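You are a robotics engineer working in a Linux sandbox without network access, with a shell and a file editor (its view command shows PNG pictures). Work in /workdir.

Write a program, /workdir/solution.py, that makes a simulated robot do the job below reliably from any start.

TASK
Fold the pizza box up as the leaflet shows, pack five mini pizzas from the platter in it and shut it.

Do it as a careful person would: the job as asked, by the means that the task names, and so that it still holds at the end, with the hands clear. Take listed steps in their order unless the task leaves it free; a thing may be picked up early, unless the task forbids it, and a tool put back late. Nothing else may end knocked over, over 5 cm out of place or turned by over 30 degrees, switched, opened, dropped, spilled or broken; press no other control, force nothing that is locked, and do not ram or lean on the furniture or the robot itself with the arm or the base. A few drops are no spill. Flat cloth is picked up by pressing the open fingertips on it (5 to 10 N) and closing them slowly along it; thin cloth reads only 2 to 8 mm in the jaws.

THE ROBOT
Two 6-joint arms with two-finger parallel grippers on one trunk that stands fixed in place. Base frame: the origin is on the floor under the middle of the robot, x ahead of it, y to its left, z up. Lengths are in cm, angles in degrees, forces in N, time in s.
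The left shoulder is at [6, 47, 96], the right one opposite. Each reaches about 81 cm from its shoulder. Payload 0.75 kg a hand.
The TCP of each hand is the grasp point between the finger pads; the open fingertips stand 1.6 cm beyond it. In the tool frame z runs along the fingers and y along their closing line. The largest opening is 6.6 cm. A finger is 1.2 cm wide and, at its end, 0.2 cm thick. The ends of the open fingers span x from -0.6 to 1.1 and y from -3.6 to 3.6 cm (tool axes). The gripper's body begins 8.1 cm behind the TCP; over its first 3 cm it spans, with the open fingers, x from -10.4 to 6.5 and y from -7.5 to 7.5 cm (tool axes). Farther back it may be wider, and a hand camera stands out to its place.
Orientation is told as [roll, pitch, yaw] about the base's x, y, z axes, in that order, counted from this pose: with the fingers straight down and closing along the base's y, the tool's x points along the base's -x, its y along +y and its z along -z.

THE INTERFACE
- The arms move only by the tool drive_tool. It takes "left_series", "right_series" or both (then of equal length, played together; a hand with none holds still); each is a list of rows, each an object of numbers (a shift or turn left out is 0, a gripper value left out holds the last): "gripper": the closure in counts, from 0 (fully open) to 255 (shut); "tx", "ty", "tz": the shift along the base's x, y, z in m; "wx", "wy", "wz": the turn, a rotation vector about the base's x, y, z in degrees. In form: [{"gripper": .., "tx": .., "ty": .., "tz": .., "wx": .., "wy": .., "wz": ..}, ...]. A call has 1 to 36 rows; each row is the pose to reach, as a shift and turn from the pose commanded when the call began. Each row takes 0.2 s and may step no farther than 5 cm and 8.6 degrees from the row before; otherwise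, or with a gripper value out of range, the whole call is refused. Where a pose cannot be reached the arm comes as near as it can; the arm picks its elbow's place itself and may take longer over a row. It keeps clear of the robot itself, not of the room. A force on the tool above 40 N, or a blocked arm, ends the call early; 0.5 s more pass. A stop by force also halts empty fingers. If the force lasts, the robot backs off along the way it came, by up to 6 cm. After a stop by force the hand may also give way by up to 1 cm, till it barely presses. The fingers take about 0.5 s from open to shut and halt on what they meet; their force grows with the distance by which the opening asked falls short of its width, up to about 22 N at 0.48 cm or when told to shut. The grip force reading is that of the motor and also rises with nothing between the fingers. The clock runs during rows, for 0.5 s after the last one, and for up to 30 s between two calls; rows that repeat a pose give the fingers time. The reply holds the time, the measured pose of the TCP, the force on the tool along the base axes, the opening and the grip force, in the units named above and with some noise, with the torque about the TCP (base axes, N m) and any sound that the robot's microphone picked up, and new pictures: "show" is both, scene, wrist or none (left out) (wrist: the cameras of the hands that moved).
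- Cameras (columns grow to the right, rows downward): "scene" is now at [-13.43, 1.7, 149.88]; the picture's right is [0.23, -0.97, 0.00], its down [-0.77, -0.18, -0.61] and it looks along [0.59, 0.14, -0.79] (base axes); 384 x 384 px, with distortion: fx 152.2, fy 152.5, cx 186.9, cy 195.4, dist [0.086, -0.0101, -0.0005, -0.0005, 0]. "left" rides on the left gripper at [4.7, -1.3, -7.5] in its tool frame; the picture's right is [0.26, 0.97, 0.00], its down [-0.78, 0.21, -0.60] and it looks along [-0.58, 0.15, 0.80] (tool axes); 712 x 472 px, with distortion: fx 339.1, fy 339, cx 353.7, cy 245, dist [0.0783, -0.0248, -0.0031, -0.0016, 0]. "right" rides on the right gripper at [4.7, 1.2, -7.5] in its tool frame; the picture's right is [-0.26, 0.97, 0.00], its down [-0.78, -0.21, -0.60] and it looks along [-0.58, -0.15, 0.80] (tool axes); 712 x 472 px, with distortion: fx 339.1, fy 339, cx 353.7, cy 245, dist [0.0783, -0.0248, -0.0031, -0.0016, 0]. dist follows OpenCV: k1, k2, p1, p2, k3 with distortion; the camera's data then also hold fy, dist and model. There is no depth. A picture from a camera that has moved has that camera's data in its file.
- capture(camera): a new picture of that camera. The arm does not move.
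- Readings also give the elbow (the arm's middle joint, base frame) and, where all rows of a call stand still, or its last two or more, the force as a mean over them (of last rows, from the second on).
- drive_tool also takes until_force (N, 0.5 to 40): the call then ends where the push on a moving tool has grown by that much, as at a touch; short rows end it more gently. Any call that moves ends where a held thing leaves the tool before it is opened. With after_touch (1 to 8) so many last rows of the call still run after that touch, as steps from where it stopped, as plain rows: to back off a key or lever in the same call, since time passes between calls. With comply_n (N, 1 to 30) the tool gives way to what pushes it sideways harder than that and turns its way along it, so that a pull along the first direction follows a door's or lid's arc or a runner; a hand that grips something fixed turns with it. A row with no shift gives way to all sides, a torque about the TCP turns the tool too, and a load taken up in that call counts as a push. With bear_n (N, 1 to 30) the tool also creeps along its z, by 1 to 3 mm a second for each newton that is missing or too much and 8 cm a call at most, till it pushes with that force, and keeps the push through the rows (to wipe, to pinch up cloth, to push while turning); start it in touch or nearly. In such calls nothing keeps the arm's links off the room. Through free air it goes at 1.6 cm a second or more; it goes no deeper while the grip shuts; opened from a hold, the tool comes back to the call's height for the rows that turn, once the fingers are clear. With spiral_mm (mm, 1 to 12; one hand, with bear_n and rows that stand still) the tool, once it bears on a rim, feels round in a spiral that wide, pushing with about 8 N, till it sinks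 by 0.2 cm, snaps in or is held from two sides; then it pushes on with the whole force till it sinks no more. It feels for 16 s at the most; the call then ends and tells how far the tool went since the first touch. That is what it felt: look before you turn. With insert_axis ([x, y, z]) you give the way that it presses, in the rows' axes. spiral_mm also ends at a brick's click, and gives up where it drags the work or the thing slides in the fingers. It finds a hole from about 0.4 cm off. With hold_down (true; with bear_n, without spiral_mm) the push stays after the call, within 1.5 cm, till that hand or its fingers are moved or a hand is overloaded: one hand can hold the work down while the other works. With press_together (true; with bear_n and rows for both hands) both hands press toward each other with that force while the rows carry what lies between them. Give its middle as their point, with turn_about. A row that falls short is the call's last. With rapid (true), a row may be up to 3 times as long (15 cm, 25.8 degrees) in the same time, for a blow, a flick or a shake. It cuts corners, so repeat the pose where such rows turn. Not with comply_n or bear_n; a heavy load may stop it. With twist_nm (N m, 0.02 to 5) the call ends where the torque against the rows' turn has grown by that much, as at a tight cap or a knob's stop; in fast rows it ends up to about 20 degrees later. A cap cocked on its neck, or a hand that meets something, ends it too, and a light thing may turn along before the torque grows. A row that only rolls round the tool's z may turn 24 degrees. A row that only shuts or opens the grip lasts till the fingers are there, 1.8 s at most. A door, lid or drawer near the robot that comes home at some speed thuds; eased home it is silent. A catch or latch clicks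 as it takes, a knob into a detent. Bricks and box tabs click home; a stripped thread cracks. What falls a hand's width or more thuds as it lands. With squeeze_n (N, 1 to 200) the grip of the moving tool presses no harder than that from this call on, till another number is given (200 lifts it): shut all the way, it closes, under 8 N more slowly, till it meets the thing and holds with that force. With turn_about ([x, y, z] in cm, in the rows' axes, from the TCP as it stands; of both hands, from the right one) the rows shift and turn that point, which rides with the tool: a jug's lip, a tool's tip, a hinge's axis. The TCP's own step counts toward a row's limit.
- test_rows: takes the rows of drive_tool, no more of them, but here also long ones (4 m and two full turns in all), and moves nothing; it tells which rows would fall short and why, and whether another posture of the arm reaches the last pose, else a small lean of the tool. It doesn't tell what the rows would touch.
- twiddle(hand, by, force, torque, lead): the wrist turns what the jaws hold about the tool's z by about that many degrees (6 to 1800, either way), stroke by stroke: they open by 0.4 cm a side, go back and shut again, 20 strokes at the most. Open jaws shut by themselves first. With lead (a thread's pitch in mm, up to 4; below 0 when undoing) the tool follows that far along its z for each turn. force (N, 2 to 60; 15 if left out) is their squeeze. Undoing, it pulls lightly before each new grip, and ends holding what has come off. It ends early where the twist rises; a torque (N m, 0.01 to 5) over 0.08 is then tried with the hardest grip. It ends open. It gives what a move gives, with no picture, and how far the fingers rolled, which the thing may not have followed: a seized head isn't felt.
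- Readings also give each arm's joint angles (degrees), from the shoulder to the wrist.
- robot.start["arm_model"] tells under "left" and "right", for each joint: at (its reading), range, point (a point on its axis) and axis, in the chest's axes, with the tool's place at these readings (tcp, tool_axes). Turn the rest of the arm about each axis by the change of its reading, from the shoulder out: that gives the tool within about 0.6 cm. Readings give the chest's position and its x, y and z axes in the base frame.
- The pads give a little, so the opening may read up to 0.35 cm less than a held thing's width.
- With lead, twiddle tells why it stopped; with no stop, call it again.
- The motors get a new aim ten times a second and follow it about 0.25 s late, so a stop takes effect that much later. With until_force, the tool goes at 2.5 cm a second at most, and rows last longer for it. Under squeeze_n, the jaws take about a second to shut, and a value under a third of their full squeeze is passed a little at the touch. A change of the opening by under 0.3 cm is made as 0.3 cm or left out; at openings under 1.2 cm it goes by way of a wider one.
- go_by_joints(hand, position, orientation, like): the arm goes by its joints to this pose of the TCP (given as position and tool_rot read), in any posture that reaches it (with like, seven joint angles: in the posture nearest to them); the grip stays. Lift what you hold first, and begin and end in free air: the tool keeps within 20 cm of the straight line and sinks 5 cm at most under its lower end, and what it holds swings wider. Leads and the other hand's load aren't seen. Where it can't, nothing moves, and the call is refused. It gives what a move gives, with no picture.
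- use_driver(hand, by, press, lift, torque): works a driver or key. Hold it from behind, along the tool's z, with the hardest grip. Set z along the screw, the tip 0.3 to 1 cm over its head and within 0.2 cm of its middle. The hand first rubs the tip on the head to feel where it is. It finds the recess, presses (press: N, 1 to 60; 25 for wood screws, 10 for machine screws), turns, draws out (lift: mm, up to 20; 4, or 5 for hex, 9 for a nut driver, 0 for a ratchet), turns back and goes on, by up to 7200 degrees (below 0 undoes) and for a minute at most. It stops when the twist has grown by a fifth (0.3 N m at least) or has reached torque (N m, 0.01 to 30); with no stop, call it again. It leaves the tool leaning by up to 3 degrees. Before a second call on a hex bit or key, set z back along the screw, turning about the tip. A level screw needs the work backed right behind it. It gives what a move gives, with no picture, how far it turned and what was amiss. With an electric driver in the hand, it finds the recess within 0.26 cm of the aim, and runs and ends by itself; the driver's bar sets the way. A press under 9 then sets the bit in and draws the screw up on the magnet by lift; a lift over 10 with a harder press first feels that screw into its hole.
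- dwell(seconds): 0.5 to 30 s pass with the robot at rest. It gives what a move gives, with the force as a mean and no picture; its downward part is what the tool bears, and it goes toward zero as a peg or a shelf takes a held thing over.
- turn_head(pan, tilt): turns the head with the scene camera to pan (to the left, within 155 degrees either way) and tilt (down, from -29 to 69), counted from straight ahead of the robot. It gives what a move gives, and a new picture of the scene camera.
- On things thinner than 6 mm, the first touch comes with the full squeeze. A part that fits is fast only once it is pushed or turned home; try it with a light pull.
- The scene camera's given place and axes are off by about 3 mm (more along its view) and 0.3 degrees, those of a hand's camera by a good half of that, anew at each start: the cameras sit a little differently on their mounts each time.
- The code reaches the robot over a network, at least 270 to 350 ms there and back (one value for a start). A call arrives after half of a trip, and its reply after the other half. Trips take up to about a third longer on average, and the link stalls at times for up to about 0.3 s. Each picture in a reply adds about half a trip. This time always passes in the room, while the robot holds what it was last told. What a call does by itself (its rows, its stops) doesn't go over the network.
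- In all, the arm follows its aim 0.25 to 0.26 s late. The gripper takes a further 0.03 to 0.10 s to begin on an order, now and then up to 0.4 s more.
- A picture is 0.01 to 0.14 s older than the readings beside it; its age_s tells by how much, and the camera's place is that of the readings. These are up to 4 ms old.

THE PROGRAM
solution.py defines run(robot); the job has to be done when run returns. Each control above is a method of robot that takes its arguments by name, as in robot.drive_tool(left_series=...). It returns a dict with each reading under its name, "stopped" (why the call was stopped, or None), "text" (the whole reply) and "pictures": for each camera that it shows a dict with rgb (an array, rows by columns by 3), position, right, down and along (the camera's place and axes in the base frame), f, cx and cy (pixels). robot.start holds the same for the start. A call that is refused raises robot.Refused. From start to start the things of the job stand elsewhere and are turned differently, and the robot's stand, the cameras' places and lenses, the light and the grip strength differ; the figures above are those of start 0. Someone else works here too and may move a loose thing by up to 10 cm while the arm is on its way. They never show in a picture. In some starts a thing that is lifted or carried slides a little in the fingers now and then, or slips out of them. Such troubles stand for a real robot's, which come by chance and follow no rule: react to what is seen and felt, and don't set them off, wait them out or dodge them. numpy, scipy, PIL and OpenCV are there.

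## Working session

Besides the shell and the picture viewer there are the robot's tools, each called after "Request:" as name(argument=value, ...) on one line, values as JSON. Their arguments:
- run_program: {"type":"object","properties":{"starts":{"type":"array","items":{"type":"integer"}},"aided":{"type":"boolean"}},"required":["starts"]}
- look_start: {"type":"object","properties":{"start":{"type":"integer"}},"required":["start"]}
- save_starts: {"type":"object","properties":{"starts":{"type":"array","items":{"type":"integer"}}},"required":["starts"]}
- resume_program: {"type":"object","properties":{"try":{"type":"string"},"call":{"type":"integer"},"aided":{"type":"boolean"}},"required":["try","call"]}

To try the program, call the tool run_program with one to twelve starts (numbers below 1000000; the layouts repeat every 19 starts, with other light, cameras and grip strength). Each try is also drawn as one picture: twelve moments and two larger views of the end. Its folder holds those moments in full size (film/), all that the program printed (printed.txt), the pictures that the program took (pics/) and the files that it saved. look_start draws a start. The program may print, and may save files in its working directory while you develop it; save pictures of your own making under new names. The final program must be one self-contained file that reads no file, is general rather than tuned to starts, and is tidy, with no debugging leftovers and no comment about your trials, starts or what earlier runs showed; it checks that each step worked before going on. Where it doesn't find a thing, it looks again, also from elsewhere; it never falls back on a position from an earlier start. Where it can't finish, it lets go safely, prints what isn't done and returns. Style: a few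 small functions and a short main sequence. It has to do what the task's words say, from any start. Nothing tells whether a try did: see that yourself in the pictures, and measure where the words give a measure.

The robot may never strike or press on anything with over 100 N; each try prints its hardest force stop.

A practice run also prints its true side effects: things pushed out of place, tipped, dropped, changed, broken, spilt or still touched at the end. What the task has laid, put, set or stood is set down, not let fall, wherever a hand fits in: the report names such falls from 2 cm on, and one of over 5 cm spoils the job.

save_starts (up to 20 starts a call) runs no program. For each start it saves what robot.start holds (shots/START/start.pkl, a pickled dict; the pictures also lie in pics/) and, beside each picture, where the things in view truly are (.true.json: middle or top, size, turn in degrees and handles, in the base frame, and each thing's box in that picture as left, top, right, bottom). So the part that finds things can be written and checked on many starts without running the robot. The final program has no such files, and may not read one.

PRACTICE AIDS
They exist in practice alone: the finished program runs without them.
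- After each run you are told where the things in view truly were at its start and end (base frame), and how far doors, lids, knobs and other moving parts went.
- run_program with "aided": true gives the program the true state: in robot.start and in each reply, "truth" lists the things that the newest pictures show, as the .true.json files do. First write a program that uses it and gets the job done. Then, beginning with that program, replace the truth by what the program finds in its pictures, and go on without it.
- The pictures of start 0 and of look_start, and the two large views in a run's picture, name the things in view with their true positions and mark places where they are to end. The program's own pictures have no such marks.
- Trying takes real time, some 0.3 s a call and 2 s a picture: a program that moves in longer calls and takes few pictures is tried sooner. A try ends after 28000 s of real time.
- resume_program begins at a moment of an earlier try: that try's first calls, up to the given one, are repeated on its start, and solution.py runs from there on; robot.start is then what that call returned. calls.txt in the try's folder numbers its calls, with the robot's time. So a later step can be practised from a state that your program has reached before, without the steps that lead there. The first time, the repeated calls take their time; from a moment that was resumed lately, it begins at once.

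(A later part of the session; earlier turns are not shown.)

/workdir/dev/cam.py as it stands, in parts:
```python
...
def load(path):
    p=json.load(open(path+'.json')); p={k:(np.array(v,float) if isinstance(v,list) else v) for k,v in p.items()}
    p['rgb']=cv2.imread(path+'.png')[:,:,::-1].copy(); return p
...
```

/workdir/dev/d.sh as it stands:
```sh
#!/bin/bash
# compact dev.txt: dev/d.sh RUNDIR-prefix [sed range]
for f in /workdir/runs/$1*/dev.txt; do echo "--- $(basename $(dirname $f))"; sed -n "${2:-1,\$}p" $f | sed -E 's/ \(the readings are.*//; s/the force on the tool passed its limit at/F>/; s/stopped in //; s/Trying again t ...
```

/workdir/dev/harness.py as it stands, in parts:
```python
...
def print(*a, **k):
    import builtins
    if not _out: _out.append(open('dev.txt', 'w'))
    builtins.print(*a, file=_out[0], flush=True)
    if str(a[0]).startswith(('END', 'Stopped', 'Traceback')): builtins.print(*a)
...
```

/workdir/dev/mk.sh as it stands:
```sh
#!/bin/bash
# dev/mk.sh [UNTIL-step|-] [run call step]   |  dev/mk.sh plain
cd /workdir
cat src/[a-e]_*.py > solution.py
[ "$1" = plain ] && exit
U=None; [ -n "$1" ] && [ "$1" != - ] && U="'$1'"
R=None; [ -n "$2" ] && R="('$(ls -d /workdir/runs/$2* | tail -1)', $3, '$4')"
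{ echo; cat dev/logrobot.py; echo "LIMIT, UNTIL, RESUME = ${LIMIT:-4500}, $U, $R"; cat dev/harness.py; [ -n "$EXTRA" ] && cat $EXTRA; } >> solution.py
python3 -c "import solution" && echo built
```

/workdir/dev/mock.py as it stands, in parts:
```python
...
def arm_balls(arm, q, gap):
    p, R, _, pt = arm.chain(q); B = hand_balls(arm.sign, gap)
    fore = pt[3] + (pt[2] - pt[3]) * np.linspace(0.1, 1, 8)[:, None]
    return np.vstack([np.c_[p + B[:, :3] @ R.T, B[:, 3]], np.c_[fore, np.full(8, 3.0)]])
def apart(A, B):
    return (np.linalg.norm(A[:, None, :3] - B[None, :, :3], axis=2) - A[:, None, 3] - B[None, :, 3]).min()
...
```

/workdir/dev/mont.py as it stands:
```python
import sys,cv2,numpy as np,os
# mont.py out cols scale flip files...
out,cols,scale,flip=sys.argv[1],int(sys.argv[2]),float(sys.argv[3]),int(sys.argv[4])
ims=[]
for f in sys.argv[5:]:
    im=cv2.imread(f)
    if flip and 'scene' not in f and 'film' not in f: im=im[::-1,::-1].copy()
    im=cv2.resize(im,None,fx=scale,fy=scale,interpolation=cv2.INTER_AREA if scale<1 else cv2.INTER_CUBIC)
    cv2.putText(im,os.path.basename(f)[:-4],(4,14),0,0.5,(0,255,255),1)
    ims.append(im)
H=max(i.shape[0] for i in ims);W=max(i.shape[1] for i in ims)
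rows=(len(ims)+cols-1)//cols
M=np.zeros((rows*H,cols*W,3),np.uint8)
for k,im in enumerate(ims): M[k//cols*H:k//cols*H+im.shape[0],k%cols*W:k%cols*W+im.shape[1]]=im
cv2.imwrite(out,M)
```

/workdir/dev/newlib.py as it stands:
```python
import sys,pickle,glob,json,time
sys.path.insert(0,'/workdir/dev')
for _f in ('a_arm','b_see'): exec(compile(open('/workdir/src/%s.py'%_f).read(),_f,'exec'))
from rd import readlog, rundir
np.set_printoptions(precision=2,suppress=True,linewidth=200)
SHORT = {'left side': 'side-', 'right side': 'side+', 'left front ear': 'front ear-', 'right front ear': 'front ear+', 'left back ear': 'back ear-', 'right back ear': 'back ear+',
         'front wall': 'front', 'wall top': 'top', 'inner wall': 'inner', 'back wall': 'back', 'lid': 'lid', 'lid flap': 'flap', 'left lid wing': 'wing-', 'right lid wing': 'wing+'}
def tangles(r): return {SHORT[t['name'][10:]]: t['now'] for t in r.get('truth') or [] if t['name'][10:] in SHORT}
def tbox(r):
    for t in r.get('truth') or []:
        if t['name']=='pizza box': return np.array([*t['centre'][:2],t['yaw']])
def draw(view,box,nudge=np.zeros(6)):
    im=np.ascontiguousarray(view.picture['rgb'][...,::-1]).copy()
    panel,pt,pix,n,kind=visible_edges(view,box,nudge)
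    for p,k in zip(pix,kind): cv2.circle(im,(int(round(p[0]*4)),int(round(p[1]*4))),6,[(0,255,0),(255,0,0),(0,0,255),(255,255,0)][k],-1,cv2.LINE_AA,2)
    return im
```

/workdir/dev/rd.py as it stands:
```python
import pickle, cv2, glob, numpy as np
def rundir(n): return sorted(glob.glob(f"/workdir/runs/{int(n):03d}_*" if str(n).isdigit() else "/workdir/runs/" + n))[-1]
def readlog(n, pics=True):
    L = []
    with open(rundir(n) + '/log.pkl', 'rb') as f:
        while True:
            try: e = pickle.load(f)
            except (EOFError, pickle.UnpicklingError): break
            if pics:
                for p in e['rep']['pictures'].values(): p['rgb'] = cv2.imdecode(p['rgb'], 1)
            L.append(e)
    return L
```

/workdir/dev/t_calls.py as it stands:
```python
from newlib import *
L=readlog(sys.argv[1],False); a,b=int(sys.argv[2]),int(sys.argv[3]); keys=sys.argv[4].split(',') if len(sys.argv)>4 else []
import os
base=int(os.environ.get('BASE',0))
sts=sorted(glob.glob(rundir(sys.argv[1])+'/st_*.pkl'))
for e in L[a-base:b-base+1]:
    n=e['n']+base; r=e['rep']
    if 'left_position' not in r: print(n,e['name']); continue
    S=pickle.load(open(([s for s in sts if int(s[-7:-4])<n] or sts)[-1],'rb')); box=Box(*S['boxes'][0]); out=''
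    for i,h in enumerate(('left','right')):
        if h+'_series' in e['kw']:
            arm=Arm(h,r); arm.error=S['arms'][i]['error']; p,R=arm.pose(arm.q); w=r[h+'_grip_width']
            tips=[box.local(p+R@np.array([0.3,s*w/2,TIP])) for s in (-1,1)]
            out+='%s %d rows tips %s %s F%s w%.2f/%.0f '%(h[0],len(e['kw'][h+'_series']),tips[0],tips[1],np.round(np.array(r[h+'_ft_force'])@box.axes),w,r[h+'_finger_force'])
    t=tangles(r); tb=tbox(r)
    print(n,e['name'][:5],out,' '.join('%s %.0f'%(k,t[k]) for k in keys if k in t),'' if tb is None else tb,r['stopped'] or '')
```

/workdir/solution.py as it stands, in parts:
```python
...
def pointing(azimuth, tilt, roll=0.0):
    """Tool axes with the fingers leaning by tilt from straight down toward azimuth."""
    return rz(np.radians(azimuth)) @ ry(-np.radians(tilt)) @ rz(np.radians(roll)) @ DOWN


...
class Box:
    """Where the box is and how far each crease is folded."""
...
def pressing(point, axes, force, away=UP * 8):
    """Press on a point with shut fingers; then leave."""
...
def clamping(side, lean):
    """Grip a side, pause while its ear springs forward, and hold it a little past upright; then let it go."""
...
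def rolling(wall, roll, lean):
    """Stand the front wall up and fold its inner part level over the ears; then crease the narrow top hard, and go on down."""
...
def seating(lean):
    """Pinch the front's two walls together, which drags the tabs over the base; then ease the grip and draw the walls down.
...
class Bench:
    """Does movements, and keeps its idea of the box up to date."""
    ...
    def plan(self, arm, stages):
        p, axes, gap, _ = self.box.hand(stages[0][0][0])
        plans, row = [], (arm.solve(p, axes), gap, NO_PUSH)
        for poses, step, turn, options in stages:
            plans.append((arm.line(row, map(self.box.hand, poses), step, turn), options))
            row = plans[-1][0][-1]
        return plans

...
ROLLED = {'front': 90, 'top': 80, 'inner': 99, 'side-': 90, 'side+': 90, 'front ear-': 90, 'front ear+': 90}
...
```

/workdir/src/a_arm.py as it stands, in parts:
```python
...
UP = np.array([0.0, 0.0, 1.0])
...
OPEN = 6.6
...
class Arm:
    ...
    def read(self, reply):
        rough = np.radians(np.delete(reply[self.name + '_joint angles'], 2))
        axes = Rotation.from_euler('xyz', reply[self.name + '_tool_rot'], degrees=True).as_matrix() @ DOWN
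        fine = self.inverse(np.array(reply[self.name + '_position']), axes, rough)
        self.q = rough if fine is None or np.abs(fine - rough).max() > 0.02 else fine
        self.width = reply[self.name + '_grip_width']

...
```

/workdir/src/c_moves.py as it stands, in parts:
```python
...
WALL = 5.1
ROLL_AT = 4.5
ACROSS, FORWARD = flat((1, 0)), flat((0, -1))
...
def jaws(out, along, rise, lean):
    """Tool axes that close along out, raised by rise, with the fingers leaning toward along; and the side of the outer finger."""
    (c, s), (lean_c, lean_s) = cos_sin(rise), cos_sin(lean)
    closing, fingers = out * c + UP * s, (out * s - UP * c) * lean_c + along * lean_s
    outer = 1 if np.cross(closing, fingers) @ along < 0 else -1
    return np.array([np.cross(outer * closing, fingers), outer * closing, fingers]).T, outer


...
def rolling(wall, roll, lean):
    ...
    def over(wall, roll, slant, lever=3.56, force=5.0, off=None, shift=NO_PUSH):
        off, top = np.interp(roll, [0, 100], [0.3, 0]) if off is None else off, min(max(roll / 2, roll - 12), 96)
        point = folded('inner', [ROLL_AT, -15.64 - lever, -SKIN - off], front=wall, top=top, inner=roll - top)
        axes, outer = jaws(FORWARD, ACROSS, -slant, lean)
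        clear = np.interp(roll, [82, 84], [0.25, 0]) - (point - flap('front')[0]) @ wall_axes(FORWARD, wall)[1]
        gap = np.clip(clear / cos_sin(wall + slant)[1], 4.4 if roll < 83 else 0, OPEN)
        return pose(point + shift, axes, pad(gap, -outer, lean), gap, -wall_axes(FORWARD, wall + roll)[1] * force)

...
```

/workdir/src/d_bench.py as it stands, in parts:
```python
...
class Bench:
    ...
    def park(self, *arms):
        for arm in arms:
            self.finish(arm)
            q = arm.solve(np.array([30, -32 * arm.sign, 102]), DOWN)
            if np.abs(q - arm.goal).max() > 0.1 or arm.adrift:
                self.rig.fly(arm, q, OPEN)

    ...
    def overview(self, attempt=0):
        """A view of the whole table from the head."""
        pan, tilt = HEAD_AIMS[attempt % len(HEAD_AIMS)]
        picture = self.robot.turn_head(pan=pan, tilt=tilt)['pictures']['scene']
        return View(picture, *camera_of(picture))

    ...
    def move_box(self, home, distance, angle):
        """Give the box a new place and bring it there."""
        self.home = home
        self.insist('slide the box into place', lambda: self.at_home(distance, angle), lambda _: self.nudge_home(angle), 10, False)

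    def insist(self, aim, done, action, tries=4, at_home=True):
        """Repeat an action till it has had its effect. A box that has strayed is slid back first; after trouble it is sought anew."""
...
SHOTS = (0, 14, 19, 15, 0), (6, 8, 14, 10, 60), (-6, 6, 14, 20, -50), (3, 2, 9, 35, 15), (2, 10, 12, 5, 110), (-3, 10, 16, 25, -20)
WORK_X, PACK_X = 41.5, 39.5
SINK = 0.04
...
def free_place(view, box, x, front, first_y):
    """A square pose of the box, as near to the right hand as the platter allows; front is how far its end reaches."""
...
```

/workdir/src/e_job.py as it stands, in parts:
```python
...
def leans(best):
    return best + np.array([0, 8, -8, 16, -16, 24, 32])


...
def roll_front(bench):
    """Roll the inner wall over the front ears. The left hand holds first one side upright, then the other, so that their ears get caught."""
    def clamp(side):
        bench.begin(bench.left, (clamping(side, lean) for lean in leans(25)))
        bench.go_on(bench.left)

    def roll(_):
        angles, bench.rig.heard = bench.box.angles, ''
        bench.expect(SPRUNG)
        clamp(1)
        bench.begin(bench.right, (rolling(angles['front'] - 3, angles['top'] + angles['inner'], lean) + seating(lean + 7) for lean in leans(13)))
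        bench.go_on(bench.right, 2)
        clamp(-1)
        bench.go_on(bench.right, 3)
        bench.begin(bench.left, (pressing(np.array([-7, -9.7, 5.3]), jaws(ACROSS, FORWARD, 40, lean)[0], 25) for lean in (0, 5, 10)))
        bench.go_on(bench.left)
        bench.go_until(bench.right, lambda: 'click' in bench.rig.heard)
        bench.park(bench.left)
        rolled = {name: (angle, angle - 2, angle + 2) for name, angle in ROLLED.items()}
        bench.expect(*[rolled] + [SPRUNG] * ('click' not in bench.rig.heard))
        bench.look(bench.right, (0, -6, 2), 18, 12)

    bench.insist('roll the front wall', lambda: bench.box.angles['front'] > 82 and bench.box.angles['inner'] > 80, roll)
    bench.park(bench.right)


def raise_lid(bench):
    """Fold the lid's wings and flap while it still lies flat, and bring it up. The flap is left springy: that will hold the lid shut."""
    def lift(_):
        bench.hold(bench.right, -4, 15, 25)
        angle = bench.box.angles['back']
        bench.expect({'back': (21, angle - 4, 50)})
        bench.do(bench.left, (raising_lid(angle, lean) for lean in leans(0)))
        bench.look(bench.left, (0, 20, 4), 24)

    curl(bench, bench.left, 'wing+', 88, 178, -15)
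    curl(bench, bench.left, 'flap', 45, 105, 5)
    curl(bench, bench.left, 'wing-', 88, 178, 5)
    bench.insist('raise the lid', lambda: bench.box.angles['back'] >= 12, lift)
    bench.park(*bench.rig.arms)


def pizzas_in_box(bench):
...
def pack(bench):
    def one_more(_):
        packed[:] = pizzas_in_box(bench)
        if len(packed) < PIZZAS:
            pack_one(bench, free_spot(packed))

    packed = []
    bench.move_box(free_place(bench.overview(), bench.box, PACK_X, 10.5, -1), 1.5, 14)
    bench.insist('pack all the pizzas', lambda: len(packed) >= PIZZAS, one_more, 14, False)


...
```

```bash
cd /workdir; sed -i 's/ROLL_AT = 4.5/ROLL_AT = 5.0/' src/c_moves.py; sed -i 's/pressing(np.array(\[-7, -9.7, 5.3\]), jaws(ACROSS, FORWARD, 40, lean)\[0\], 25)/pressing(np.array([-8, -9.7, 5.3]), jaws(ACROSS, FORWARD, 45, lean)[0], 25, UP * 4 - FORWARD * 12)/' src/e_job.py; dev/mk.sh plain; cd dev; python3 mock.py 12 6 2>&1 | grep -v choice | cut -c1-170; cd ..; grep -n "== roll" runs/051_start*/dev.txt; dev/mk.sh roll_front 051_start6 143 roll_front
```

```text
start 12
  right fly shut/once                rows  13 hands   8.3 box  -0.3 lid/0          low 11.8 deck 17.1 q5   31..  35 q3>100 BOX 
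12 done calls 299 clock 873 pics 47 
start 6
  right fly shut/once                rows  13 hands   8.3 box  -0.3 lid/0          low 11.8 deck 17.3 q5   32..  36 q3> 99 BOX 
6 done calls 310 clock 903 pics 49 
runs/051_start12/dev.txt:24:== roll_front at #127
runs/051_start13/dev.txt:28:== roll_front at #160
runs/051_start2/dev.txt:32:== roll_front at #182
runs/051_start6/dev.txt:26:== roll_front at #143
built
```

Request:
resume_program(try="051_start6", call=143, aided=true)

```text
start 6: the program ran to its end; ended at 465 s after 18 calls; force stops 0; side effects: none; picture: runs/052_start6/film.png
truly, at the start (base frame, cm): pizza box middle [46.6, 15.2, 74.1], turned -12.0 degrees; mini pizza middle [50.6, -31.6, 76.0], turned -154.0 degrees; pizza box inside top [46.7, 15.4, 74.3], turned -12.0 degrees; mini pizza middle [50.1, -22.2, 76.0], turned -84.0 degrees; mini pizza middle [58.3, -35.1, 76.0], turned 66.0 degrees; mini pizza middle [42.8, -28.1, 76.0], turned -14.0 degrees; mini pizza middle [57.9, -25.7, 76.0], turned 136.0 degrees; platter middle [52.3, -27.8, 74.6], turned 66.0 degrees; pizza box left front ear middle [32.1, 5.3, 74.1], turned to -0.0 degrees (shut 90.0, open 0.0); pizza box wall top middle [43.4, 0.2, 74.1], turned to -0.0 degrees (shut 90.0, open 0.0); pizza box inner wall middle [42.8, -2.4, 74.1], turned to 0.0 degrees (shut 90.0, open 0.0); pizza box front wall middle [44.0, 2.9, 74.1], turned to -0.0 degrees (shut 90.0, open 0.0); pizza box left side middle [34.8, 17.7, 74.1], turned to 0.0 degrees (shut 90.0, open 0.0); pizza box right front ear middle [55.7, 0.2, 74.1], turned to -0.0 degrees (shut 90.0, open 0.0); pizza box left back ear middle [37.5, 30.0, 74.1], turned to 0.0 degrees (shut 90.0, open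 0.0); pizza box right side middle [58.4, 12.6, 74.1], turned to 0.0 degrees (shut 90.0, open 0.0)
truly, at the end (base frame, cm): pizza box middle [41.0, 7.3, 74.2], turned 3.0 degrees; mini pizza middle [50.6, -31.6, 76.0], turned -154.0 degrees; pizza box inside top [41.0, 7.5, 74.3], turned 3.0 degrees; mini pizza middle [50.1, -22.2, 76.0], turned -84.0 degrees; mini pizza middle [58.3, -35.1, 76.0], turned 66.0 degrees; mini pizza middle [42.8, -28.1, 76.0], turned -14.0 degrees; mini pizza middle [57.9, -25.7, 76.0], turned 136.0 degrees; pizza box left side middle [31.0, 6.8, 76.5], turned to 80.7 degrees (shut 90.0, open 0.0); pizza box inner wall middle [41.5, -3.4, 79.4], turned to 59.3 degrees (shut 90.0, open 0.0); pizza box left front ear middle [34.3, -3.3, 77.0], turned to 80.4 degrees (shut 90.0, open 0.0); pizza box right front ear middle [48.7, -2.6, 77.0], turned to 80.4 degrees (shut 90.0, open 0.0); pizza box wall top middle [41.6, -5.7, 78.3], turned to 48.1 degrees (shut 90.0, open 0.0); pizza box front wall middle [41.6, -4.3, 76.1], turned to 52.4 degrees (shut 90.0, open 0.0); pizza box right side middle [51.0, 7.8, 76.5], turned to 80.7 degrees (shut 90.0, open 0.0); pizza box left back ear middle [33.1, 16.8, 77.0], turned to 90.1 degrees (shut 90.0, open 0.0); pizza box back wall middle [40.4, 19.9, 74.2], turned to -0.0 degrees (shut 90.0, open 0.0)
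truly, parts that move: pizza box left front ear turns from 90 (shut) to 0 (open) degrees: -0 at the start, -21.7 to 139.1 on the way, 80.4 at the end; pizza box wall top turns from 90 (shut) to 0 (open) degrees: -0 at the start, -0 to 97.7 on the way, 48.1 at the end; pizza box inner wall turns from 90 (shut) to 0 (open) degrees: 0 at the start, -1.4 to 113.7 on the way, 59.3 at the end; pizza box front wall turns from 90 (shut) to 0 (open) degrees: -0 at the start, -0.1 to 90.6 on the way, 52.4 at the end; pizza box left side turns from 90 (shut) to 0 (open) degrees: 0 at the start, 0 to 145.3 on the way, 80.7 at the end; pizza box right front ear turns from 90 (shut) to 0 (open) degrees: -0 at the start, -4.2 to 138.9 on the way, 80.4 at the end; pizza box left back ear turns from 90 (shut) to 0 (open) degrees: 0 at the start, -21.7 to 170.9 on the way, 90.1 at the end; pizza box right side turns from 90 (shut) to 0 (open) degrees: 0 at the start, 0 to 137 on the way, 80.7 at the end
Stopped: it found no way there; nothing moved. Not done: roll front.
END [41.   7.3  3. ] side- 81 inner 59 fe- 80 fe+ 80 top 48 front 52 side+ 81 be- 90 back -0
```

```bash
cd /workdir/dev; ./d.sh 052; BASE=143 python3 t_calls.py 052_start6 144 161 "front,top,inner,side+,side-" | cut -c1-200; tail -8 ../runs/052_start6/calls.txt | cut -c1-250
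```

```text
--- 052_start6
== roll_front at #143
  #157  left hand out of reach, approached as far as the arm can: row 10 (row 10: the arm would meet the other arm; short by .4
Stopped: it found no way there; nothing moved. Not done: roll front.
  #158  left hand out of reach, approached as far as the arm can: row 1 (row 1: the arm would meet the other arm; short by 2.0 c
END [41.   7.3  3. ] side- 81 inner 59 fe- 80 fe+ 80 top 48 front 52 side+ 81 be- 90 back -0
144 drive l 8 rows tips [0.16 4.38 8.5 ] [0.16 4.38 8.5 ] F[ 0.  0. -5.] w0.00/26  front 38 top 6 side+ 67 side- 70 [41.2  7.4  4. ] 
145 drive l 6 rows tips [8.08 4.24 7.92] [13.04  4.26  7.78] F[-8.  4.  1.] w4.97/0  front 38 top 6 side+ 67 side- 70 [41.2  7.4  4. ] 
146 drive l 20 rows tips [9.56 4.09 1.41] [9.76 4.09 1.42] F[ 9. -6.  0.] w0.20/33  front 33 top 6 side+ 91 side- 70 [41.1  7.3  3. ] 
147 drive r 12 rows tips [  5.48 -24.73   7.87] [  5.43 -20.85   9.94] F[ 6.  3. -3.] w4.40/0  front 33 top 6 inner 1 side+ 92 [41.1  7.3  3. ] 
148 drive r 19 rows tips [  5.33 -14.84   7.25] [  5.3  -10.97   9.3 ] F[-6. -6.  0.] w4.38/0  front 81 top 10 inner 4 side+ 92 [41.1  7.6  3. ] 
149 drive r 11 rows tips [  5.27 -10.44   4.14] [ 5.25 -6.17  6.45] F[-5. -5.  7.] w4.85/2  front 91 top 62 inner 13 side+ 92 [41.1  7.7  3. ] 
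150 drive l 9 rows tips [7.96 4.02 8.5 ] [13.01  4.02  8.33] F[ 1. -2. -5.] w5.05/0  front 90 top 63 inner 13 side+ 88 side- 78 [41.   7.7  3. ] 
151 drive l 8 rows tips [-12.97   3.82   8.02] [-7.92  3.83  8.2 ] F[ 4. -5. -3.] w5.05/0  front 90 top 64 inner 12 side+ 88 side- 79 [41.   7.7  3. ] 
152 drive l 20 rows tips [-9.81  4.04  1.26] [-9.64  4.04  1.25] F[-4.  4.  7.] w0.17/33  front 90 top 66 inner 11 side+ 88 side- 92 [41.   7.7  3. ] 
153 drive r 22 rows tips [  6.16 -10.78   2.49] [ 6.19 -7.18  3.55] F[-5. -5.  9.] w3.75/2  front 88 top 98 inner 32 side+ 90 side- 92 [41.1  7.8  4. ] 
154 drive r 32 rows tips [  5.18 -10.25   2.39] [ 5.18 -9.45  2.4 ] F[ 9. 12. -8.] w0.80/33  front 90 top 66 inner 114 side+ 89 side- 92 [41.   7.5  3. ] 
155 drive r 3 rows tips [  5.13 -10.31   2.44] [ 5.13 -9.46  2.45] F[ 8. 11. -6.] w0.85/14  front 90 top 66 inner 114 side+ 89 side- 92 [41.   7.5  3. ] 
156 drive l 9 rows tips [-13.     4.13   8.18] [-8.    4.14  8.34] F[-1. -0. -5.] w5.00/0  front 90 top 66 inner 114 side+ 89 side- 92 [41.   7.5  3. ] 
157 drive l 15 rows tips [-9.44 -4.04 10.05] [-9.44 -4.04 10.05] F[-2.  7.  0.] w0.00/24  front 90 top 66 inner 114 side+ 89 side- 92 [41.   7.5  3. ] 
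158 drive l 5 rows tips [-12.43  -3.78   9.11] [-6.26 -4.44 11.35] F[-3.  7.  0.] w6.60/0  front 90 top 66 inner 114 side+ 89 side- 92 [41.   7.5  3. ] 
159 drive r 12 rows tips [  5.31 -13.03  13.23] [ 5.21 -6.48 13.36] F[ 0. -0. -4.] w6.55/0  front 52 top 48 inner 59 side+ 81 side- 81 [41.   7.3  3. ] 
160 capture
153 445.3 s drive_tool
154 452.5 s drive_tool
155 453.9 s drive_tool
156 456.6 s drive_tool
157 459.4 s drive_tool
158 460.8 s drive_tool
159 464.1 s drive_tool
160 464.4 s capture
```

```bash
cd /workdir/dev; python3 - <<'E'
from newlib import *
L=readlog('052_start6',False)
for e in L[13:16]:
    print(e['n']+143,e['name'],e['rep']['text'][:900] if e['n']+143 in (157,) else '')
E
cd ..; python3 dev/mont.py tmp/m.png 2 1 0 $(ls runs/052_start6/film/* | tail -4) 2>&1 | tail -2; ls runs/052_start6/film
```

```text
156 drive_tool 
157 drive_tool clock: 459.4
left_position: [31.2, 2.61, 85.63]
left_tool_rot: [20.8, -2.4, -95.2]
left_ft_force: [-2.4, 7.3, 0.0]
left_torque: [-0.13, 0.01, -0.06]
left_grip_width: 0.0
left_finger_force: 24.3
left_joint angles: [67.0, 30.7, 0.0, 88.2, -22.2, 51.2, -15.2]
left_elbow: [14.01, 28.2, 118.8]
left hand out of reach, approached as far as the arm can: row 10 (row 10: the arm would meet the other arm; short by 0.4 cm and 2.0 degrees)
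right_position: [46.54, -1.75, 78.37]
right_tool_rot: [-0.4, -29.3, 5.2]
right_ft_force: [5.1, 8.3, -5.0]
right_torque: [-0.19, 0.07, -0.12]
right_grip_width: 0.85
right_finger_force: 14.7
right_joint angles: [55.3, 52.6, 0.0, 64.6, -30.9, 47.7, 68.2]
right_elbow: [21.6, -24.4, 109.5]
left joints allow a turn about the tool's z of: [0.0, 0.0]
chest position: [0.0, -0.01, 96.0]
chest axes: [[1.0, 0.0, 0.0], [0.0, 1.0, 0.0], [0.0, 0.0, 1.0]]
head pan, tilt: [5.1, 55.
158 drive_tool 
00_0s.png
01_27s.png
02_52s.png
03_73s.png
04_99s.png
05_129s.png
06_165s.png
07_210s.png
08_264s.png
09_315s.png
10_394s.png
11_465s.png
```

```bash
cd /workdir/dev; sed -n 1,16p mock.py; cat > t_cap.py <<'E'
import sys,pickle,numpy as np
sys.path.insert(0,'..'); import solution as S
from solution import *
from mock import arm_balls, apart, box_clear
st=pickle.load(open('../runs/051_start6/st_143.pkl','rb')); start=pickle.load(open('../shots/6/start.pkl','rb'))
class R: pass
R.start=start
b=Bench(R)
for a,d in zip(b.rig.arms,st['arms']): vars(a).update(d)
L,Rt=b.rig.arms
for place,yaw in (((41.3,7.6),3),((42.5,9),-3),((40.3,5.5),0)):
  b.box=Box([*place,74.1],yaw,ROLLED)
  for U in (3,5,7):
    S.ROLL_AT=U
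    for lean in range(0,40,2):
        try: pl=b.plan(Rt,rolling(37,6,lean)+seating(lean)); break
        except OutOfReach as e: pass
    qs=[pl[i][0][k][0] for i in (3,4,5) for k in (len(pl[i][0])//3,-1)]
    RB=[arm_balls(Rt,q,1) for q in qs]
    out=''
    for az,tilt,roll in ((-55,48,0),(-40,48,0),(-25,48,0),(-55,48,-40),(-55,48,40),(-40,40,0)):
        try:
            p=b.plan(L,pressing(np.array([-8,-9.9,5.1]),pointing(az,tilt,roll),25))
        except OutOfReach: out+='   --  '; continue
        c=[min(apart(arm_balls(L,r[0],0),B) for r in p[0][0][::2]) for B in RB]
        out+=' %4.1f/%4.1f'%(min(c[2:]),min(c))
    c1=b.plan(L,clamping(1,25)); c2=b.plan(L,clamping(-1,25))
    k1=min(apart(arm_balls(L,r[0],3),arm_balls(Rt,pl[1][0][-1][0],5)) for P in c1 for r in P[0][::2]); k2=min(apart(arm_balls(L,c2[0][0][-1][0],0),arm_balls(Rt,r[0],3)) for P in pl[2:4] for r in P[0][::3])
    print(place,'U',U,'lean',lean,out,'clamps %.1f %.1f'%(k1,k2))
E
cd ..; dev/mk.sh plain; cd dev; python3 t_cap.py
```

```text
"""Kinematic mock: runs the job with perfect looks; reports hand-hand clearance and hand-box clearance in flights."""
import sys, pickle, glob, traceback
sys.path.insert(0,'/workdir/dev')
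for _f in sorted(glob.glob('/workdir/src/[a-e]_*.py')): exec(compile(open(_f).read(),_f,'exec'))
np.set_printoptions(precision=1,suppress=True,linewidth=200)
def hand_balls(s, gap):
    B = [(0.3, k * (gap / 2 + y), z, r) for k in (-1, 1) for y, z, r in ((0.15, 1.1, 0.5), (0.4, 0, 0.8), (0.7, -1.6, 1.15), (0.9, -3.6, 1.7), (0.7, -6.0, 2.3))]
    B += [(0, y, -9.5, 2.4) for y in (-5.8, -3, 0, 3, 5.8)] + [(0, 0, z, 3.3) for z in (-12.5, -16, -20)]
    B += [(-8.0, 0, -11.3, 3.0), (-4.5, 0, -12.3, 1.6), (5.2, 1.2 * s, -8.3, 1.5), (3, 1.0 * s, -9.5, 1.3)]
    return np.array(B)
def arm_balls(arm, q, gap):
    p, R, _, pt = arm.chain(q); B = hand_balls(arm.sign, gap)
    fore = pt[3] + (pt[2] - pt[3]) * np.linspace(0.1, 1, 8)[:, None]
    return np.vstack([np.c_[p + B[:, :3] @ R.T, B[:, 3]], np.c_[fore, np.full(8, 3.0)]])
def apart(A, B):
    return (np.linalg.norm(A[:, None, :3] - B[None, :, :3], axis=2) - A[:, None, 3] - B[None, :, 3]).min()
(41.3, 7.6) U 3 lean 16   1.9/ 0.3  2.1/ 0.3  1.8/ 0.3  2.4/ 0.6   --   -0.0/-1.8 clamps 7.4 4.4
(41.3, 7.6) U 5 lean 22   1.8/ 0.2  2.0/ 0.2  1.7/ 0.1  2.2/ 0.6   --   -0.1/-2.0 clamps 6.7 4.1
(41.3, 7.6) U 7 lean 28   1.7/ 0.2  1.9/ 0.2  1.6/ 0.1  2.2/ 0.5   --   -0.2/-1.9 clamps 5.9 3.8
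(42.5, 9) U 3 lean 26    --   -0.7/-1.7 -0.6/-1.5   --     --   -2.6/-3.6 clamps 8.6 2.1
(42.5, 9) U 5 lean 32    --   -0.8/-1.8 -0.6/-1.5   --     --   -2.6/-3.6 clamps 7.7 1.8
(42.5, 9) U 7 lean 38    --   -0.8/-1.8 -0.6/-1.5   --     --   -2.6/-3.6 clamps 7.7 1.8
(40.3, 5.5) U 3 lean 6   4.3/ 3.2  4.4/ 3.3  4.4/ 3.1  4.4/ 3.8   --    2.7/ 1.1 clamps 6.3 6.6
(40.3, 5.5) U 5 lean 10   5.1/ 3.6  5.2/ 3.6  5.1/ 3.4  5.8/ 4.2   --    3.0/ 1.4 clamps 5.6 7.3
(40.3, 5.5) U 7 lean 16   4.9/ 3.5  5.0/ 3.5  4.9/ 3.3  5.6/ 4.0   --    2.8/ 1.3 clamps 5.0 7.3
```

```bash
cd /workdir/dev; python3 - <<'E'
s=open('t_cap.py').read()
s=s.replace("(((41.3,7.6),3),((42.5,9),-3),((40.3,5.5),0))","(((38,7.6),3),((39,9),-3),((37,5.5),0),((38,12),0))").replace("for U in (3,5,7)","for U in (4,6)")
s=s.replace("((-55,48,0),(-40,48,0),(-25,48,0),(-55,48,-40),(-55,48,40),(-40,40,0))","((0,45,-90),(0,35,-90),(-15,40,-90),(0,45,90),(0,45,0),(-15,45,0))").replace("[-8,-9.9,5.1]","[-7.5,-9.6,5.3]")
s=s.replace("out+=' %4.1f/%4.1f'%(min(c[2:]),min(c))","B=arm_balls(L,p[0][0][-1][0],0); dk=np.min(np.hypot(np.maximum(B[:,0]-17,0),np.maximum(B[:,2]-83.3,0))-B[:,3]); out+=' %4.1f/%4.1f/d%.0f'%(min(c[2:]),min(c),dk)")
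open('t_cap.py','w').write(s)
E
python3 t_cap.py
```

```text
(38, 7.6) U 4 lean 10   3.9/ 2.1/d-1  2.0/ 0.4/d1  3.3/ 1.7/d-0  4.0/ 2.5/d-1  2.8/ 1.1/d2  3.1/ 1.6/d2 clamps 6.2 6.8
(38, 7.6) U 6 lean 16   3.7/ 1.9/d-1  1.8/ 0.3/d1  3.1/ 1.6/d-0  4.0/ 2.3/d-1  2.6/ 1.0/d2  2.9/ 1.5/d2 clamps 5.6 6.6
(39, 9) U 4 lean 18   2.3/ 1.0/d-1  0.4/-1.0/d1  1.8/ 0.3/d0  2.7/ 1.2/d-1  1.3/-0.1/d2  1.6/ 0.2/d2 clamps 7.0 4.5
(39, 9) U 6 lean 24   2.1/ 1.0/d-1  0.4/-1.0/d1  1.7/ 0.3/d0  2.5/ 1.2/d-1  1.2/-0.2/d2  1.5/ 0.1/d2 clamps 6.3 4.2
(37, 5.5) U 4 lean 0   5.1/ 5.0/d-2  4.9/ 3.0/d-0  5.1/ 4.4/d-1  5.1/ 5.1/d-2  5.0/ 3.8/d0  5.1/ 4.2/d0 clamps 5.5 7.6
(37, 5.5) U 6 lean 4   6.8/ 5.5/d-2  5.3/ 3.6/d-0  6.7/ 5.0/d-1  6.8/ 5.9/d-2  5.8/ 4.4/d0  6.2/ 4.8/d0 clamps 4.8 8.7
(38, 12) U 4 lean 32  -1.9/-2.6/d-1 -3.6/-4.1/d0 -2.4/-3.3/d-0 -1.6/-2.2/d-1 -2.8/-3.5/d1 -2.6/-3.6/d1 clamps 8.3 1.6
(38, 12) U 6 lean 38  -1.9/-2.6/d-1 -3.6/-4.1/d0 -2.4/-3.3/d-0 -1.6/-2.2/d-1 -2.8/-3.5/d1 -2.6/-3.6/d1 clamps 8.3 1.6
```

```bash
cd /workdir; python3 - <<'E'
p='src/c_moves.py'; s=open(p).read()
s=s.replace("4.4 if roll < 83 else 0, OPEN)","np.interp(wall, [50, 80], [0, 4.4]) if roll < 83 else 0, OPEN)")
open(p,'w').write(s)
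p='src/e_job.py'; s=open(p).read()
s=s.replace("seating(lean + 7) for lean in leans(13)))","seating(lean) for lean in range(0, 30, 4)))")
s=s.replace("pressing(np.array([-8, -9.7, 5.3]), jaws(ACROSS, FORWARD, 45, lean)[0], 25, UP * 4 - FORWARD * 12) for lean in (0, 5, 10))","pressing(np.array([-7, -9.6, 5.3]), jaws(ACROSS, FORWARD, 38, lean)[0], 25, UP * 4 - FORWARD * 12) for lean in (5, 10, 15))")
s=s.replace("""    bench.insist('roll the front wall', lambda""","""    bench.park(*bench.rig.arms)
    bench.move_box(free_place(bench.overview(), bench.box, PACK_X, 12, 0), 1.5, 8)
    bench.insist('roll the front wall', lambda""")
s=s.replace("    bench.move_box(free_place(bench.overview(), bench.box, PACK_X, 10.5, -1), 1.5, 14)\n","    bench.move_box(bench.home, 1.5, 14)\n")
open(p,'w').write(s)
p='src/d_bench.py'; s=open(p).read()
s=s.replace("WORK_X, PACK_X = 41.5, 39.5","WORK_X, PACK_X = 41.5, 40.5")
open(p,'w').write(s)
E
sed -n 100,139p dev/mock.py; cd dev;  python3 mock.py 12 6 2>&1 | grep -v take_shots | cut -c1-170
```

```text
            for m in movements:
                k[0]+=1; yield m
        r=begin0(arm,counted())
        if k[0]>1: print('        (choice %d) %s'%(k[0],caller()))
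        return r
    bench.begin=begin
    class View:
        def __init__(s,*a): pass
    Arm.camera=lambda s,p,q:(None,None)
    bench.overview=lambda attempt=0: robot.turn_head()
    def look(arm,target,distance=18,tilt=20):
        # the world changes first
        bench.box=bench.guessed(bench.guesses[0]); bench.guesses=[{}]
        a=bench.box.angles
        for e in ('back ear+','back ear-'): pass
        bench.view(arm,np.array(target,float),distance,tilt)
    bench.look=look
    find_box=lambda view,box,yaws,within: Box([*tb['centre'][:2],74],tb['yaw']) if within>50 else bench.box
    def calibrate(bench,arms):
        for arm in arms: take_shots(bench,arm)
    free_place=lambda view,box,x,front,y: Box([x+jitter[0],y+1+jitter[1],74],jitter[2],box.angles)
    def pizzas_in_box(bench):
        bench.look(bench.right,(0,0,0),20,10); return list(packed)
    def next_pizza(bench):
        return bench.box.local(pizzas[len(packed)%len(pizzas)])
    def close_sight(bench,source,movements):
        bench.begin(bench.right,movements); bench.todo[bench.right]=[]; return source,True
    global pack_one
    if not hasattr(main,'pack0'): main.pack0=pack_one
    def pack_one(bench,target): main.pack0(bench,target); packed.append(target)
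    for step in STEPS:
        if verbose: print(step.__name__, 'calls',robot.calls,'clock',round(robot.clock),'pics',robot.pics)
        try: step(bench)
        except Trouble as t: print('TROUBLE',n,step.__name__,t); return
    bench.park(*bench.rig.arms)
    print(n,'done calls',robot.calls,'clock',round(robot.clock),'pics',robot.pics,{k:round(v) for k,v in bench.box.angles.items()} if verbose else '')
if __name__=='__main__':
    if sys.argv[1]=='-v': main(int(sys.argv[2]))
    else:
        for n in sys.argv[1:]: print('start',n); main(int(n),False)
start 12
        (choice 3) one_more/pack_one
        (choice 3) one_more/pack_one
  right fly shut/once                rows  13 hands   8.3 box  -0.3 lid/0          low 11.8 deck 17.9 q5   32..  36 q3> 96 BOX 
12 done calls 301 clock 876 pics 47 
start 6
        (choice 3) one_more/pack_one
        (choice 3) one_more/pack_one
  right fly shut/once                rows  13 hands   8.3 box  -0.3 lid/0          low 11.8 deck 18.1 q5   33..  37 q3> 95 BOX 
6 done calls 312 clock 905 pics 49 
```

```bash
cd /workdir; dev/mk.sh roll_front 051_start6 143 roll_front
```

```text
built
```

Request:
resume_program(try="051_start6", call=143, aided=true)

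```text
start 6: the program ran to its end; ended at 1048 s after 182 calls; force stops 0; side effects: none; picture: runs/053_start6/film.png
truly, at the start (base frame, cm): pizza box middle [46.6, 15.2, 74.1], turned -12.0 degrees; mini pizza middle [50.6, -31.6, 76.0], turned -154.0 degrees; pizza box inside top [46.7, 15.4, 74.3], turned -12.0 degrees; mini pizza middle [50.1, -22.2, 76.0], turned -84.0 degrees; mini pizza middle [58.3, -35.1, 76.0], turned 66.0 degrees; mini pizza middle [42.8, -28.1, 76.0], turned -14.0 degrees; mini pizza middle [57.9, -25.7, 76.0], turned 136.0 degrees; platter middle [52.3, -27.8, 74.6], turned 66.0 degrees; pizza box left front ear middle [32.1, 5.3, 74.1], turned to -0.0 degrees (shut 90.0, open 0.0); pizza box wall top middle [43.4, 0.2, 74.1], turned to -0.0 degrees (shut 90.0, open 0.0); pizza box inner wall middle [42.8, -2.4, 74.1], turned to 0.0 degrees (shut 90.0, open 0.0); pizza box front wall middle [44.0, 2.9, 74.1], turned to -0.0 degrees (shut 90.0, open 0.0); pizza box left side middle [34.8, 17.7, 74.1], turned to 0.0 degrees (shut 90.0, open 0.0); pizza box right front ear middle [55.7, 0.2, 74.1], turned to -0.0 degrees (shut 90.0, open 0.0); pizza box left back ear middle [37.5, 30.0, 74.1], turned to 0.0 degrees (shut 90.0, open 0.0); pizza box right side middle [58.4, 12.6, 74.1], turned to 0.0 degrees (shut 90.0, open 0.0)
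truly, at the end (base frame, cm): pizza box middle [38.5, -1.7, 74.2], turned 9.0 degrees; mini pizza middle [50.7, -32.0, 76.0], turned -153.0 degrees; pizza box inside top [38.4, -1.6, 74.3], turned 9.0 degrees; mini pizza middle [50.1, -23.4, 76.0], turned -80.0 degrees; mini pizza middle [58.5, -35.4, 76.0], turned 67.0 degrees; mini pizza middle [42.8, -28.6, 76.0], turned -13.0 degrees; mini pizza middle [57.9, -26.0, 76.0], turned 137.0 degrees; pizza box lid flap middle [33.1, 34.1, 74.2], turned to 0.0 degrees (shut 90.0, open 0.0); pizza box lid middle [34.8, 22.6, 74.1], turned to 0.0 degrees (shut 90.0, open 0.0); pizza box left front ear middle [31.4, -14.4, 77.5], turned to 55.9 degrees (shut 90.0, open 0.0); pizza box left lid wing middle [23.8, 21.3, 74.2], turned to 0.8 degrees (shut 90.0, open 0.0); pizza box inner wall middle [41.1, -19.2, 76.6], turned to 0.8 degrees (shut 90.0, open 0.0); pizza box wall top middle [40.7, -16.7, 75.6], turned to 5.9 degrees (shut 90.0, open 0.0); pizza box right lid wing middle [45.7, 24.6, 74.2], turned to 0.2 degrees (shut 90.0, open 0.0); pizza box front wall middle [40.3, -14.1, 74.8], turned to 15.5 degrees (shut 90.0, open 0.0); platter middle [52.3, -28.2, 74.6], turned 67.0 degrees
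truly, parts that move: pizza box left front ear turns from 90 (shut) to 0 (open) degrees: -0 at the start, -0 to 75.3 on the way, 55.9 at the end; pizza box wall top turns from 90 (shut) to 0 (open) degrees: -0 at the start, -0 to 6.2 on the way, 5.9 at the end; pizza box inner wall turns from 90 (shut) to 0 (open) degrees: 0 at the start, 0 to 1.2 on the way, 0.8 at the end; pizza box front wall turns from 90 (shut) to 0 (open) degrees: -0 at the start, -0 to 38.1 on the way, 15.5 at the end; pizza box left side turns from 90 (shut) to 0 (open) degrees: 0 at the start, 0 to 92.1 on the way, 57.9 at the end; pizza box right front ear turns from 90 (shut) to 0 (open) degrees: -0 at the start, -0 to 99.2 on the way, 71.7 at the end; pizza box left back ear turns from 90 (shut) to 0 (open) degrees: 0 at the start, 0 to 90.2 on the way, 89.1 at the end; pizza box right side turns from 90 (shut) to 0 (open) degrees: 0 at the start, 0 to 89.6 on the way, 62.5 at the end
Stopped: could not roll the front wall. Not done: roll front.
END [38.5 -1.7  9. ] flap 0 lid 0 wing- 1 fe- 56 inner 1 top 6 wing+ 0 front 16 be- 89
```

```bash
cd /workdir/dev; ./d.sh 053; BASE=143 python3 t_calls.py 053_start6 152 185 "front,top,inner,side+,side-" | cut -c1-170
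```

```text
--- 053_start6
== roll_front at #143
#155 slide (41.9 .4 3) .30 -.05 .0 [55 .16][99 .45] | inner 7/1 side- 76/70 be- 99/90
#188 roll (41.9 .4 3) 1.80 .85 -2.0 [23 .00][56 .05][30 .04][31 .00][51 .01][112 .15] | front 39/20 top -2/6 inner 7/1 side- 76/58 fe- 72/56 side+ 68/
RETRY roll the front wall: the box is not where it was
#192 search (40.5 -.5 6) .40 .00 1.0  | front 39/20 top -2/6 inner 7/1 side- 76/? fe- 72/56 be- 99/90 side+ 68/? fe+ 74/?
#194 roll_front (40.3 -.6 5) .24 -.09 -.1 [22 .01][87 .65] | front 52/? top 56/? inner 40/? side- 58/58 fe- 52/56 be- 99/90 side+ 59/59 fe+ 66/?
#228 roll (40.3 -.6 5) 1.14 .41 -.1 [25 .00][59 .04][0 .00][41 .12][56 .01][102 .13] | front 52/14 top 56/6 inner 40/1 side- 58/58 fe- 52/56 side+ 59/
RETRY roll the front wall: the box is not where it was
#232 search (39.5 -1.0 5) .30 .00 -.1  | front 52/14 top 56/6 inner 40/1 side- 58/? fe- 52/56 side+ 59/? fe+ 66/?
#234 roll_front (39.5 -1.1 4) .26 -.11 -.7 [24 .01][90 .59] | front 40/? top 68/? inner 40/1 side- 58/58 fe- 52/56 side+ 61/61 fe+ 68/?
#268 roll (39.5 -1.1 4) 1.46 .49 .3 [27 .00][69 .15][26 .02][32 .07][55 .00][94 .14] | front 40/15 top 68/6 inner 40/1 side- 58/58 fe- 52/56 side+ 61/
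RETRY roll the front wall: the box is not where it was
#272 search (38.5 -1.5 4) .50 .10 .3  | front 40/15 top 68/6 inner 40/1 side- 58/? fe- 52/56 side+ 61/? fe+ 68/?
#274 roll_front (38.2 -1.7 3) .24 -.06 -.8 [19 .01][89 .59] | front 50/? top 58/? inner 40/1 side- 58/58 fe- 52/56 side+ 57/58 fe+ 78/?
#281 slide (40.2 -.6 4) .30 -.04 .1 [81 .59] | fe- 52/56 fe+ 78/72
#315 roll (40.2 -.6 4) 1.70 1.06 -4.9 [15 .00][49 .12][21 .02][25 .00][45 .00][89 .11] | front 50/16 top 58/6 inner 40/1 side- 58/58 fe- 52/56 be- 99/
RETRY roll the front wall: the box is not where it was
#319 search (39.0 -1.5 10) .50 .20 1.1  | front 50/16 top 58/6 inner 40/1 side- 58/? fe- 52/56 side+ 57/? fe+ 78/?
#321 roll_front (38.7 -1.8 8) .22 -.14 -.8 [19 .01][83 .51] | front 52/? top 46/? inner 42/? side- 58/58 fe- 68/56 be- 99/89 side+ 61/62 fe+ 92/?
Stopped: could not roll the front wall. Not done: roll front.
END [38.5 -1.7  9. ] flap 0 lid 0 wing- 1 fe- 56 inner 1 top 6 wing+ 0 front 16 be- 89
152 drive l 6 rows tips [-8.61 -0.89 18.46] [-3.16  2.8  18.46] F[ 5. -8. -2.] w6.58/0  front 36 side+ 67 side- 70 [41.6  0.4  3. ] 
153 drive l 1 rows tips [-8.66 -0.78 18.37] [-3.21  2.91 18.37] F[ 4. -6.  0.] w6.58/0  front 36 side+ 67 side- 70 [41.6  0.4  3. ] 
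154 drive l 4 rows tips [-11.83  -2.57  24.07] [-7.92  2.73 24.05] F[ 1.  0. -4.] w6.58/0  inner 1 side+ 67 side- 70 [41.6  0.4  3. ] 
155 drive l 1 rows tips [-11.77  -2.57  24.15] [-7.87  2.72 24.14] F[ 1. -1. -4.] w6.58/0  inner 1 side+ 67 side- 70 [41.6  0.4  3. ] 
156 drive l 11 rows tips [8.13 4.2  8.07] [13.1   4.21  7.9 ] F[-9.  7.  0.] w4.97/0  front 36 top 6 side+ 67 side- 70 [41.6  0.4  3. ] 
157 drive l 20 rows tips [9.61 4.23 1.37] [9.81 4.23 1.38] F[10. -8. -1.] w0.20/32  front 16 top 6 side+ 89 side- 70 [41.6  0.3  3. ] 
158 drive r 11 rows tips [  4.83 -20.86   9.81] [  4.83 -20.86   9.81] F[-7. -2.  2.] w0.00/26  front 16 top 6 inner 1 side+ 89 [41.6  0.3  4. ] 
159 drive r 18 rows tips [  4.66 -14.32   7.24] [  4.63 -10.44   9.31] F[-7. -5.  2.] w4.40/0  front 16 top 6 inner 1 side+ 89 [41.6  0.4  4. ] 
160 drive r 11 rows tips [  4.94 -10.65   3.48] [ 4.91 -6.4   5.72] F[-1. -1.  4.] w4.80/1  front 16 top 6 inner 1 side+ 90 [41.6  0.4  4. ] 
161 drive l 9 rows tips [8.13 4.06 8.61] [13.13  4.06  8.46] F[ 1. -0. -4.] w5.00/0  front 27 top 6 inner 1 side+ 71 side- 70 [41.6  0.3  3. ] 
162 drive l 9 rows tips [-12.92   3.87   8.  ] [-7.92  3.86  8.16] F[ 4. -7. -4.] w5.00/0  front 27 top 6 inner 1 side+ 71 side- 70 [41.6  0.3  3. ] 
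163 drive l 20 rows tips [-9.78  4.05  1.26] [-9.58  4.05  1.25] F[-3.  5.  9.] w0.20/33  front 11 top 6 inner 1 side+ 71 side- 89 [41.6  0.2  4. ] 
164 drive r 22 rows tips [  5.38 -11.51   1.27] [ 5.45 -8.13  2.18] F[-8. -7.  2.] w3.50/0  front 11 top 6 inner 1 side+ 70 side- 89 [41.6  0.2  4. ] 
165 drive r 31 rows tips [ 4.82 -9.97  2.22] [ 4.82 -9.85  2.22] F[12. 10. -5.] w0.12/33  front 6 top 6 inner 1 side+ 64 side- 91 [41.6  0.   3. ] 
166 drive r 3 rows tips [ 4.83 -9.96  2.24] [ 4.83 -9.84  2.24] F[11.  9. -6.] w0.12/13  front 6 top 6 inner 1 side+ 64 side- 91 [41.6  0.   3. ] 
167 drive l 9 rows tips [-12.94   4.01   8.21] [-7.94  3.98  8.4 ] F[-0. -1. -4.] w5.00/0  front 19 top 6 inner 1 side+ 64 side- 75 [41.7  0.1  3. ] 
168 drive l 11 rows tips [ -7.17 -10.12  11.8 ] [ -7.17 -10.12  11.8 ] F[-3. 14.  0.] w0.00/17  front 19 top 6 inner 1 side+ 64 side- 75 [41.7  0.1  3. ] 
169 drive l 12 rows tips [-8.   -8.79  1.81] [-8.   -8.79  1.81] F[-1. -1.  5.] w0.00/17  front 19 top 6 inner 1 side+ 62 side- 56 [41.7  0.1  3. ] 
170 drive r 32 rows tips [  4.28 -10.37   0.67] [  4.28 -10.25   0.68] F[-4. -3.  6.] w0.12/13  front 20 top 6 inner 1 side+ 76 side- 51 [41.4 -0.3  3. ] 
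171 drive r 29 rows tips [ 4.99 -9.88  2.34] [ 4.99 -9.88  2.34] F[10. 10. -3.] w0.00/31  front 20 top 6 inner 1 side+ 57 side- 54 [40.1 -1.9 13. ] 
172 drive r 3 rows tips [ 4.99 -9.88  2.36] [ 4.99 -9.88  2.36] F[ 9.  8. -3.] w0.00/30  front 20 top 6 inner 1 side+ 57 side- 54 [40.1 -1.9 13. ] 
173 drive r 32 rows tips [  4.28 -10.08   0.79] [  4.28 -10.08   0.79] F[-5. -3. 10.] w0.00/31  front 20 top 6 inner 1 side+ 68 side- 54 [39.8 -1.9 13. ] 
174 drive r 31 rows tips [ 4.95 -9.79  2.94] [ 4.95 -9.76  2.94] F[10.  9. -4.] w0.03/33  front 19 top 6 inner 1 side+ 55 side- 56 [40.  -1.5 12. ] 
175 drive r 3 rows tips [ 4.95 -9.78  2.97] [ 4.95 -9.75  2.97] F[ 9.  9. -4.] w0.03/33  front 19 top 6 inner 1 side+ 55 side- 56 [40.  -1.5 12. ] 
176 drive r 32 rows tips [  4.38 -10.22   1.47] [  4.38 -10.19   1.47] F[-5. -3.  9.] w0.03/33  front 19 top 6 inner 1 side+ 58 side- 56 [39.5 -1.7 11. ] 
177 drive r 29 rows tips [ 4.93 -9.8   2.33] [ 4.93 -9.77  2.33] F[11.  9. -4.] w0.03/32  front 20 top 6 inner 1 side+ 54 side- 56 [40.3 -0.3  6. ] 
178 drive r 3 rows tips [ 4.93 -9.8   2.36] [ 4.93 -9.77  2.36] F[10.  9. -4.] w0.03/32  front 20 top 6 inner 1 side+ 54 side- 56 [40.3 -0.3  6. ] 
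179 drive r 32 rows tips [  4.52 -10.05   1.22] [  4.52 -10.02   1.22] F[-2. -1. 13.] w0.03/32  front 20 top 6 inner 1 side+ 59 side- 57 [40.  -0.5  5. ] 
180 drive r 12 rows tips [  5.05 -11.07   7.93] [ 5.05 -8.05  7.99] F[ 4.  4. -4.] w3.02/0  front 20 top 6 inner 1 side+ 59 side- 56 [40.1 -0.5  5. ] 
181 drive l 12 rows tips [-6.92  1.73  9.6 ] [-6.92  1.73  9.6 ] F[ 3. -8. -3.] w0.00/17  front 20 top 6 inner 1 side+ 59 side- 58 [40.1 -0.5  5. ] 
182 drive l 18 rows tips [-10.64  28.82  26.26] [-10.26  35.39  26.28] F[ 4. -4.  1.] w6.58/0  front 20 top 6 inner 1 side+ 59 side- 58 [40.1 -0.5  5. ] 
183 drive r 8 rows tips [ -1.49 -12.45  17.6 ] [-6.22 -7.85 17.71] F[6. 6. 0.] w6.60/0  front 20 top 6 inner 1 side+ 59 side- 58 [40.1 -0.5  5. ] 
184 drive r 1 rows tips [ -1.51 -12.43  17.61] [-6.27 -7.86 17.72] F[7. 6. 1.] w6.60/0  front 20 top 6 inner 1 side+ 59 side- 58 [40.1 -0.5  5. ] 
185 drive r 4 rows tips [ -4.76 -12.1   23.14] [-7.65 -6.16 23.26] F[ 0.  2. -4.] w6.60/0  front 20 top 6 inner 1 side+ 59 side- 58 [40.1 -0.5  5. ] 
```

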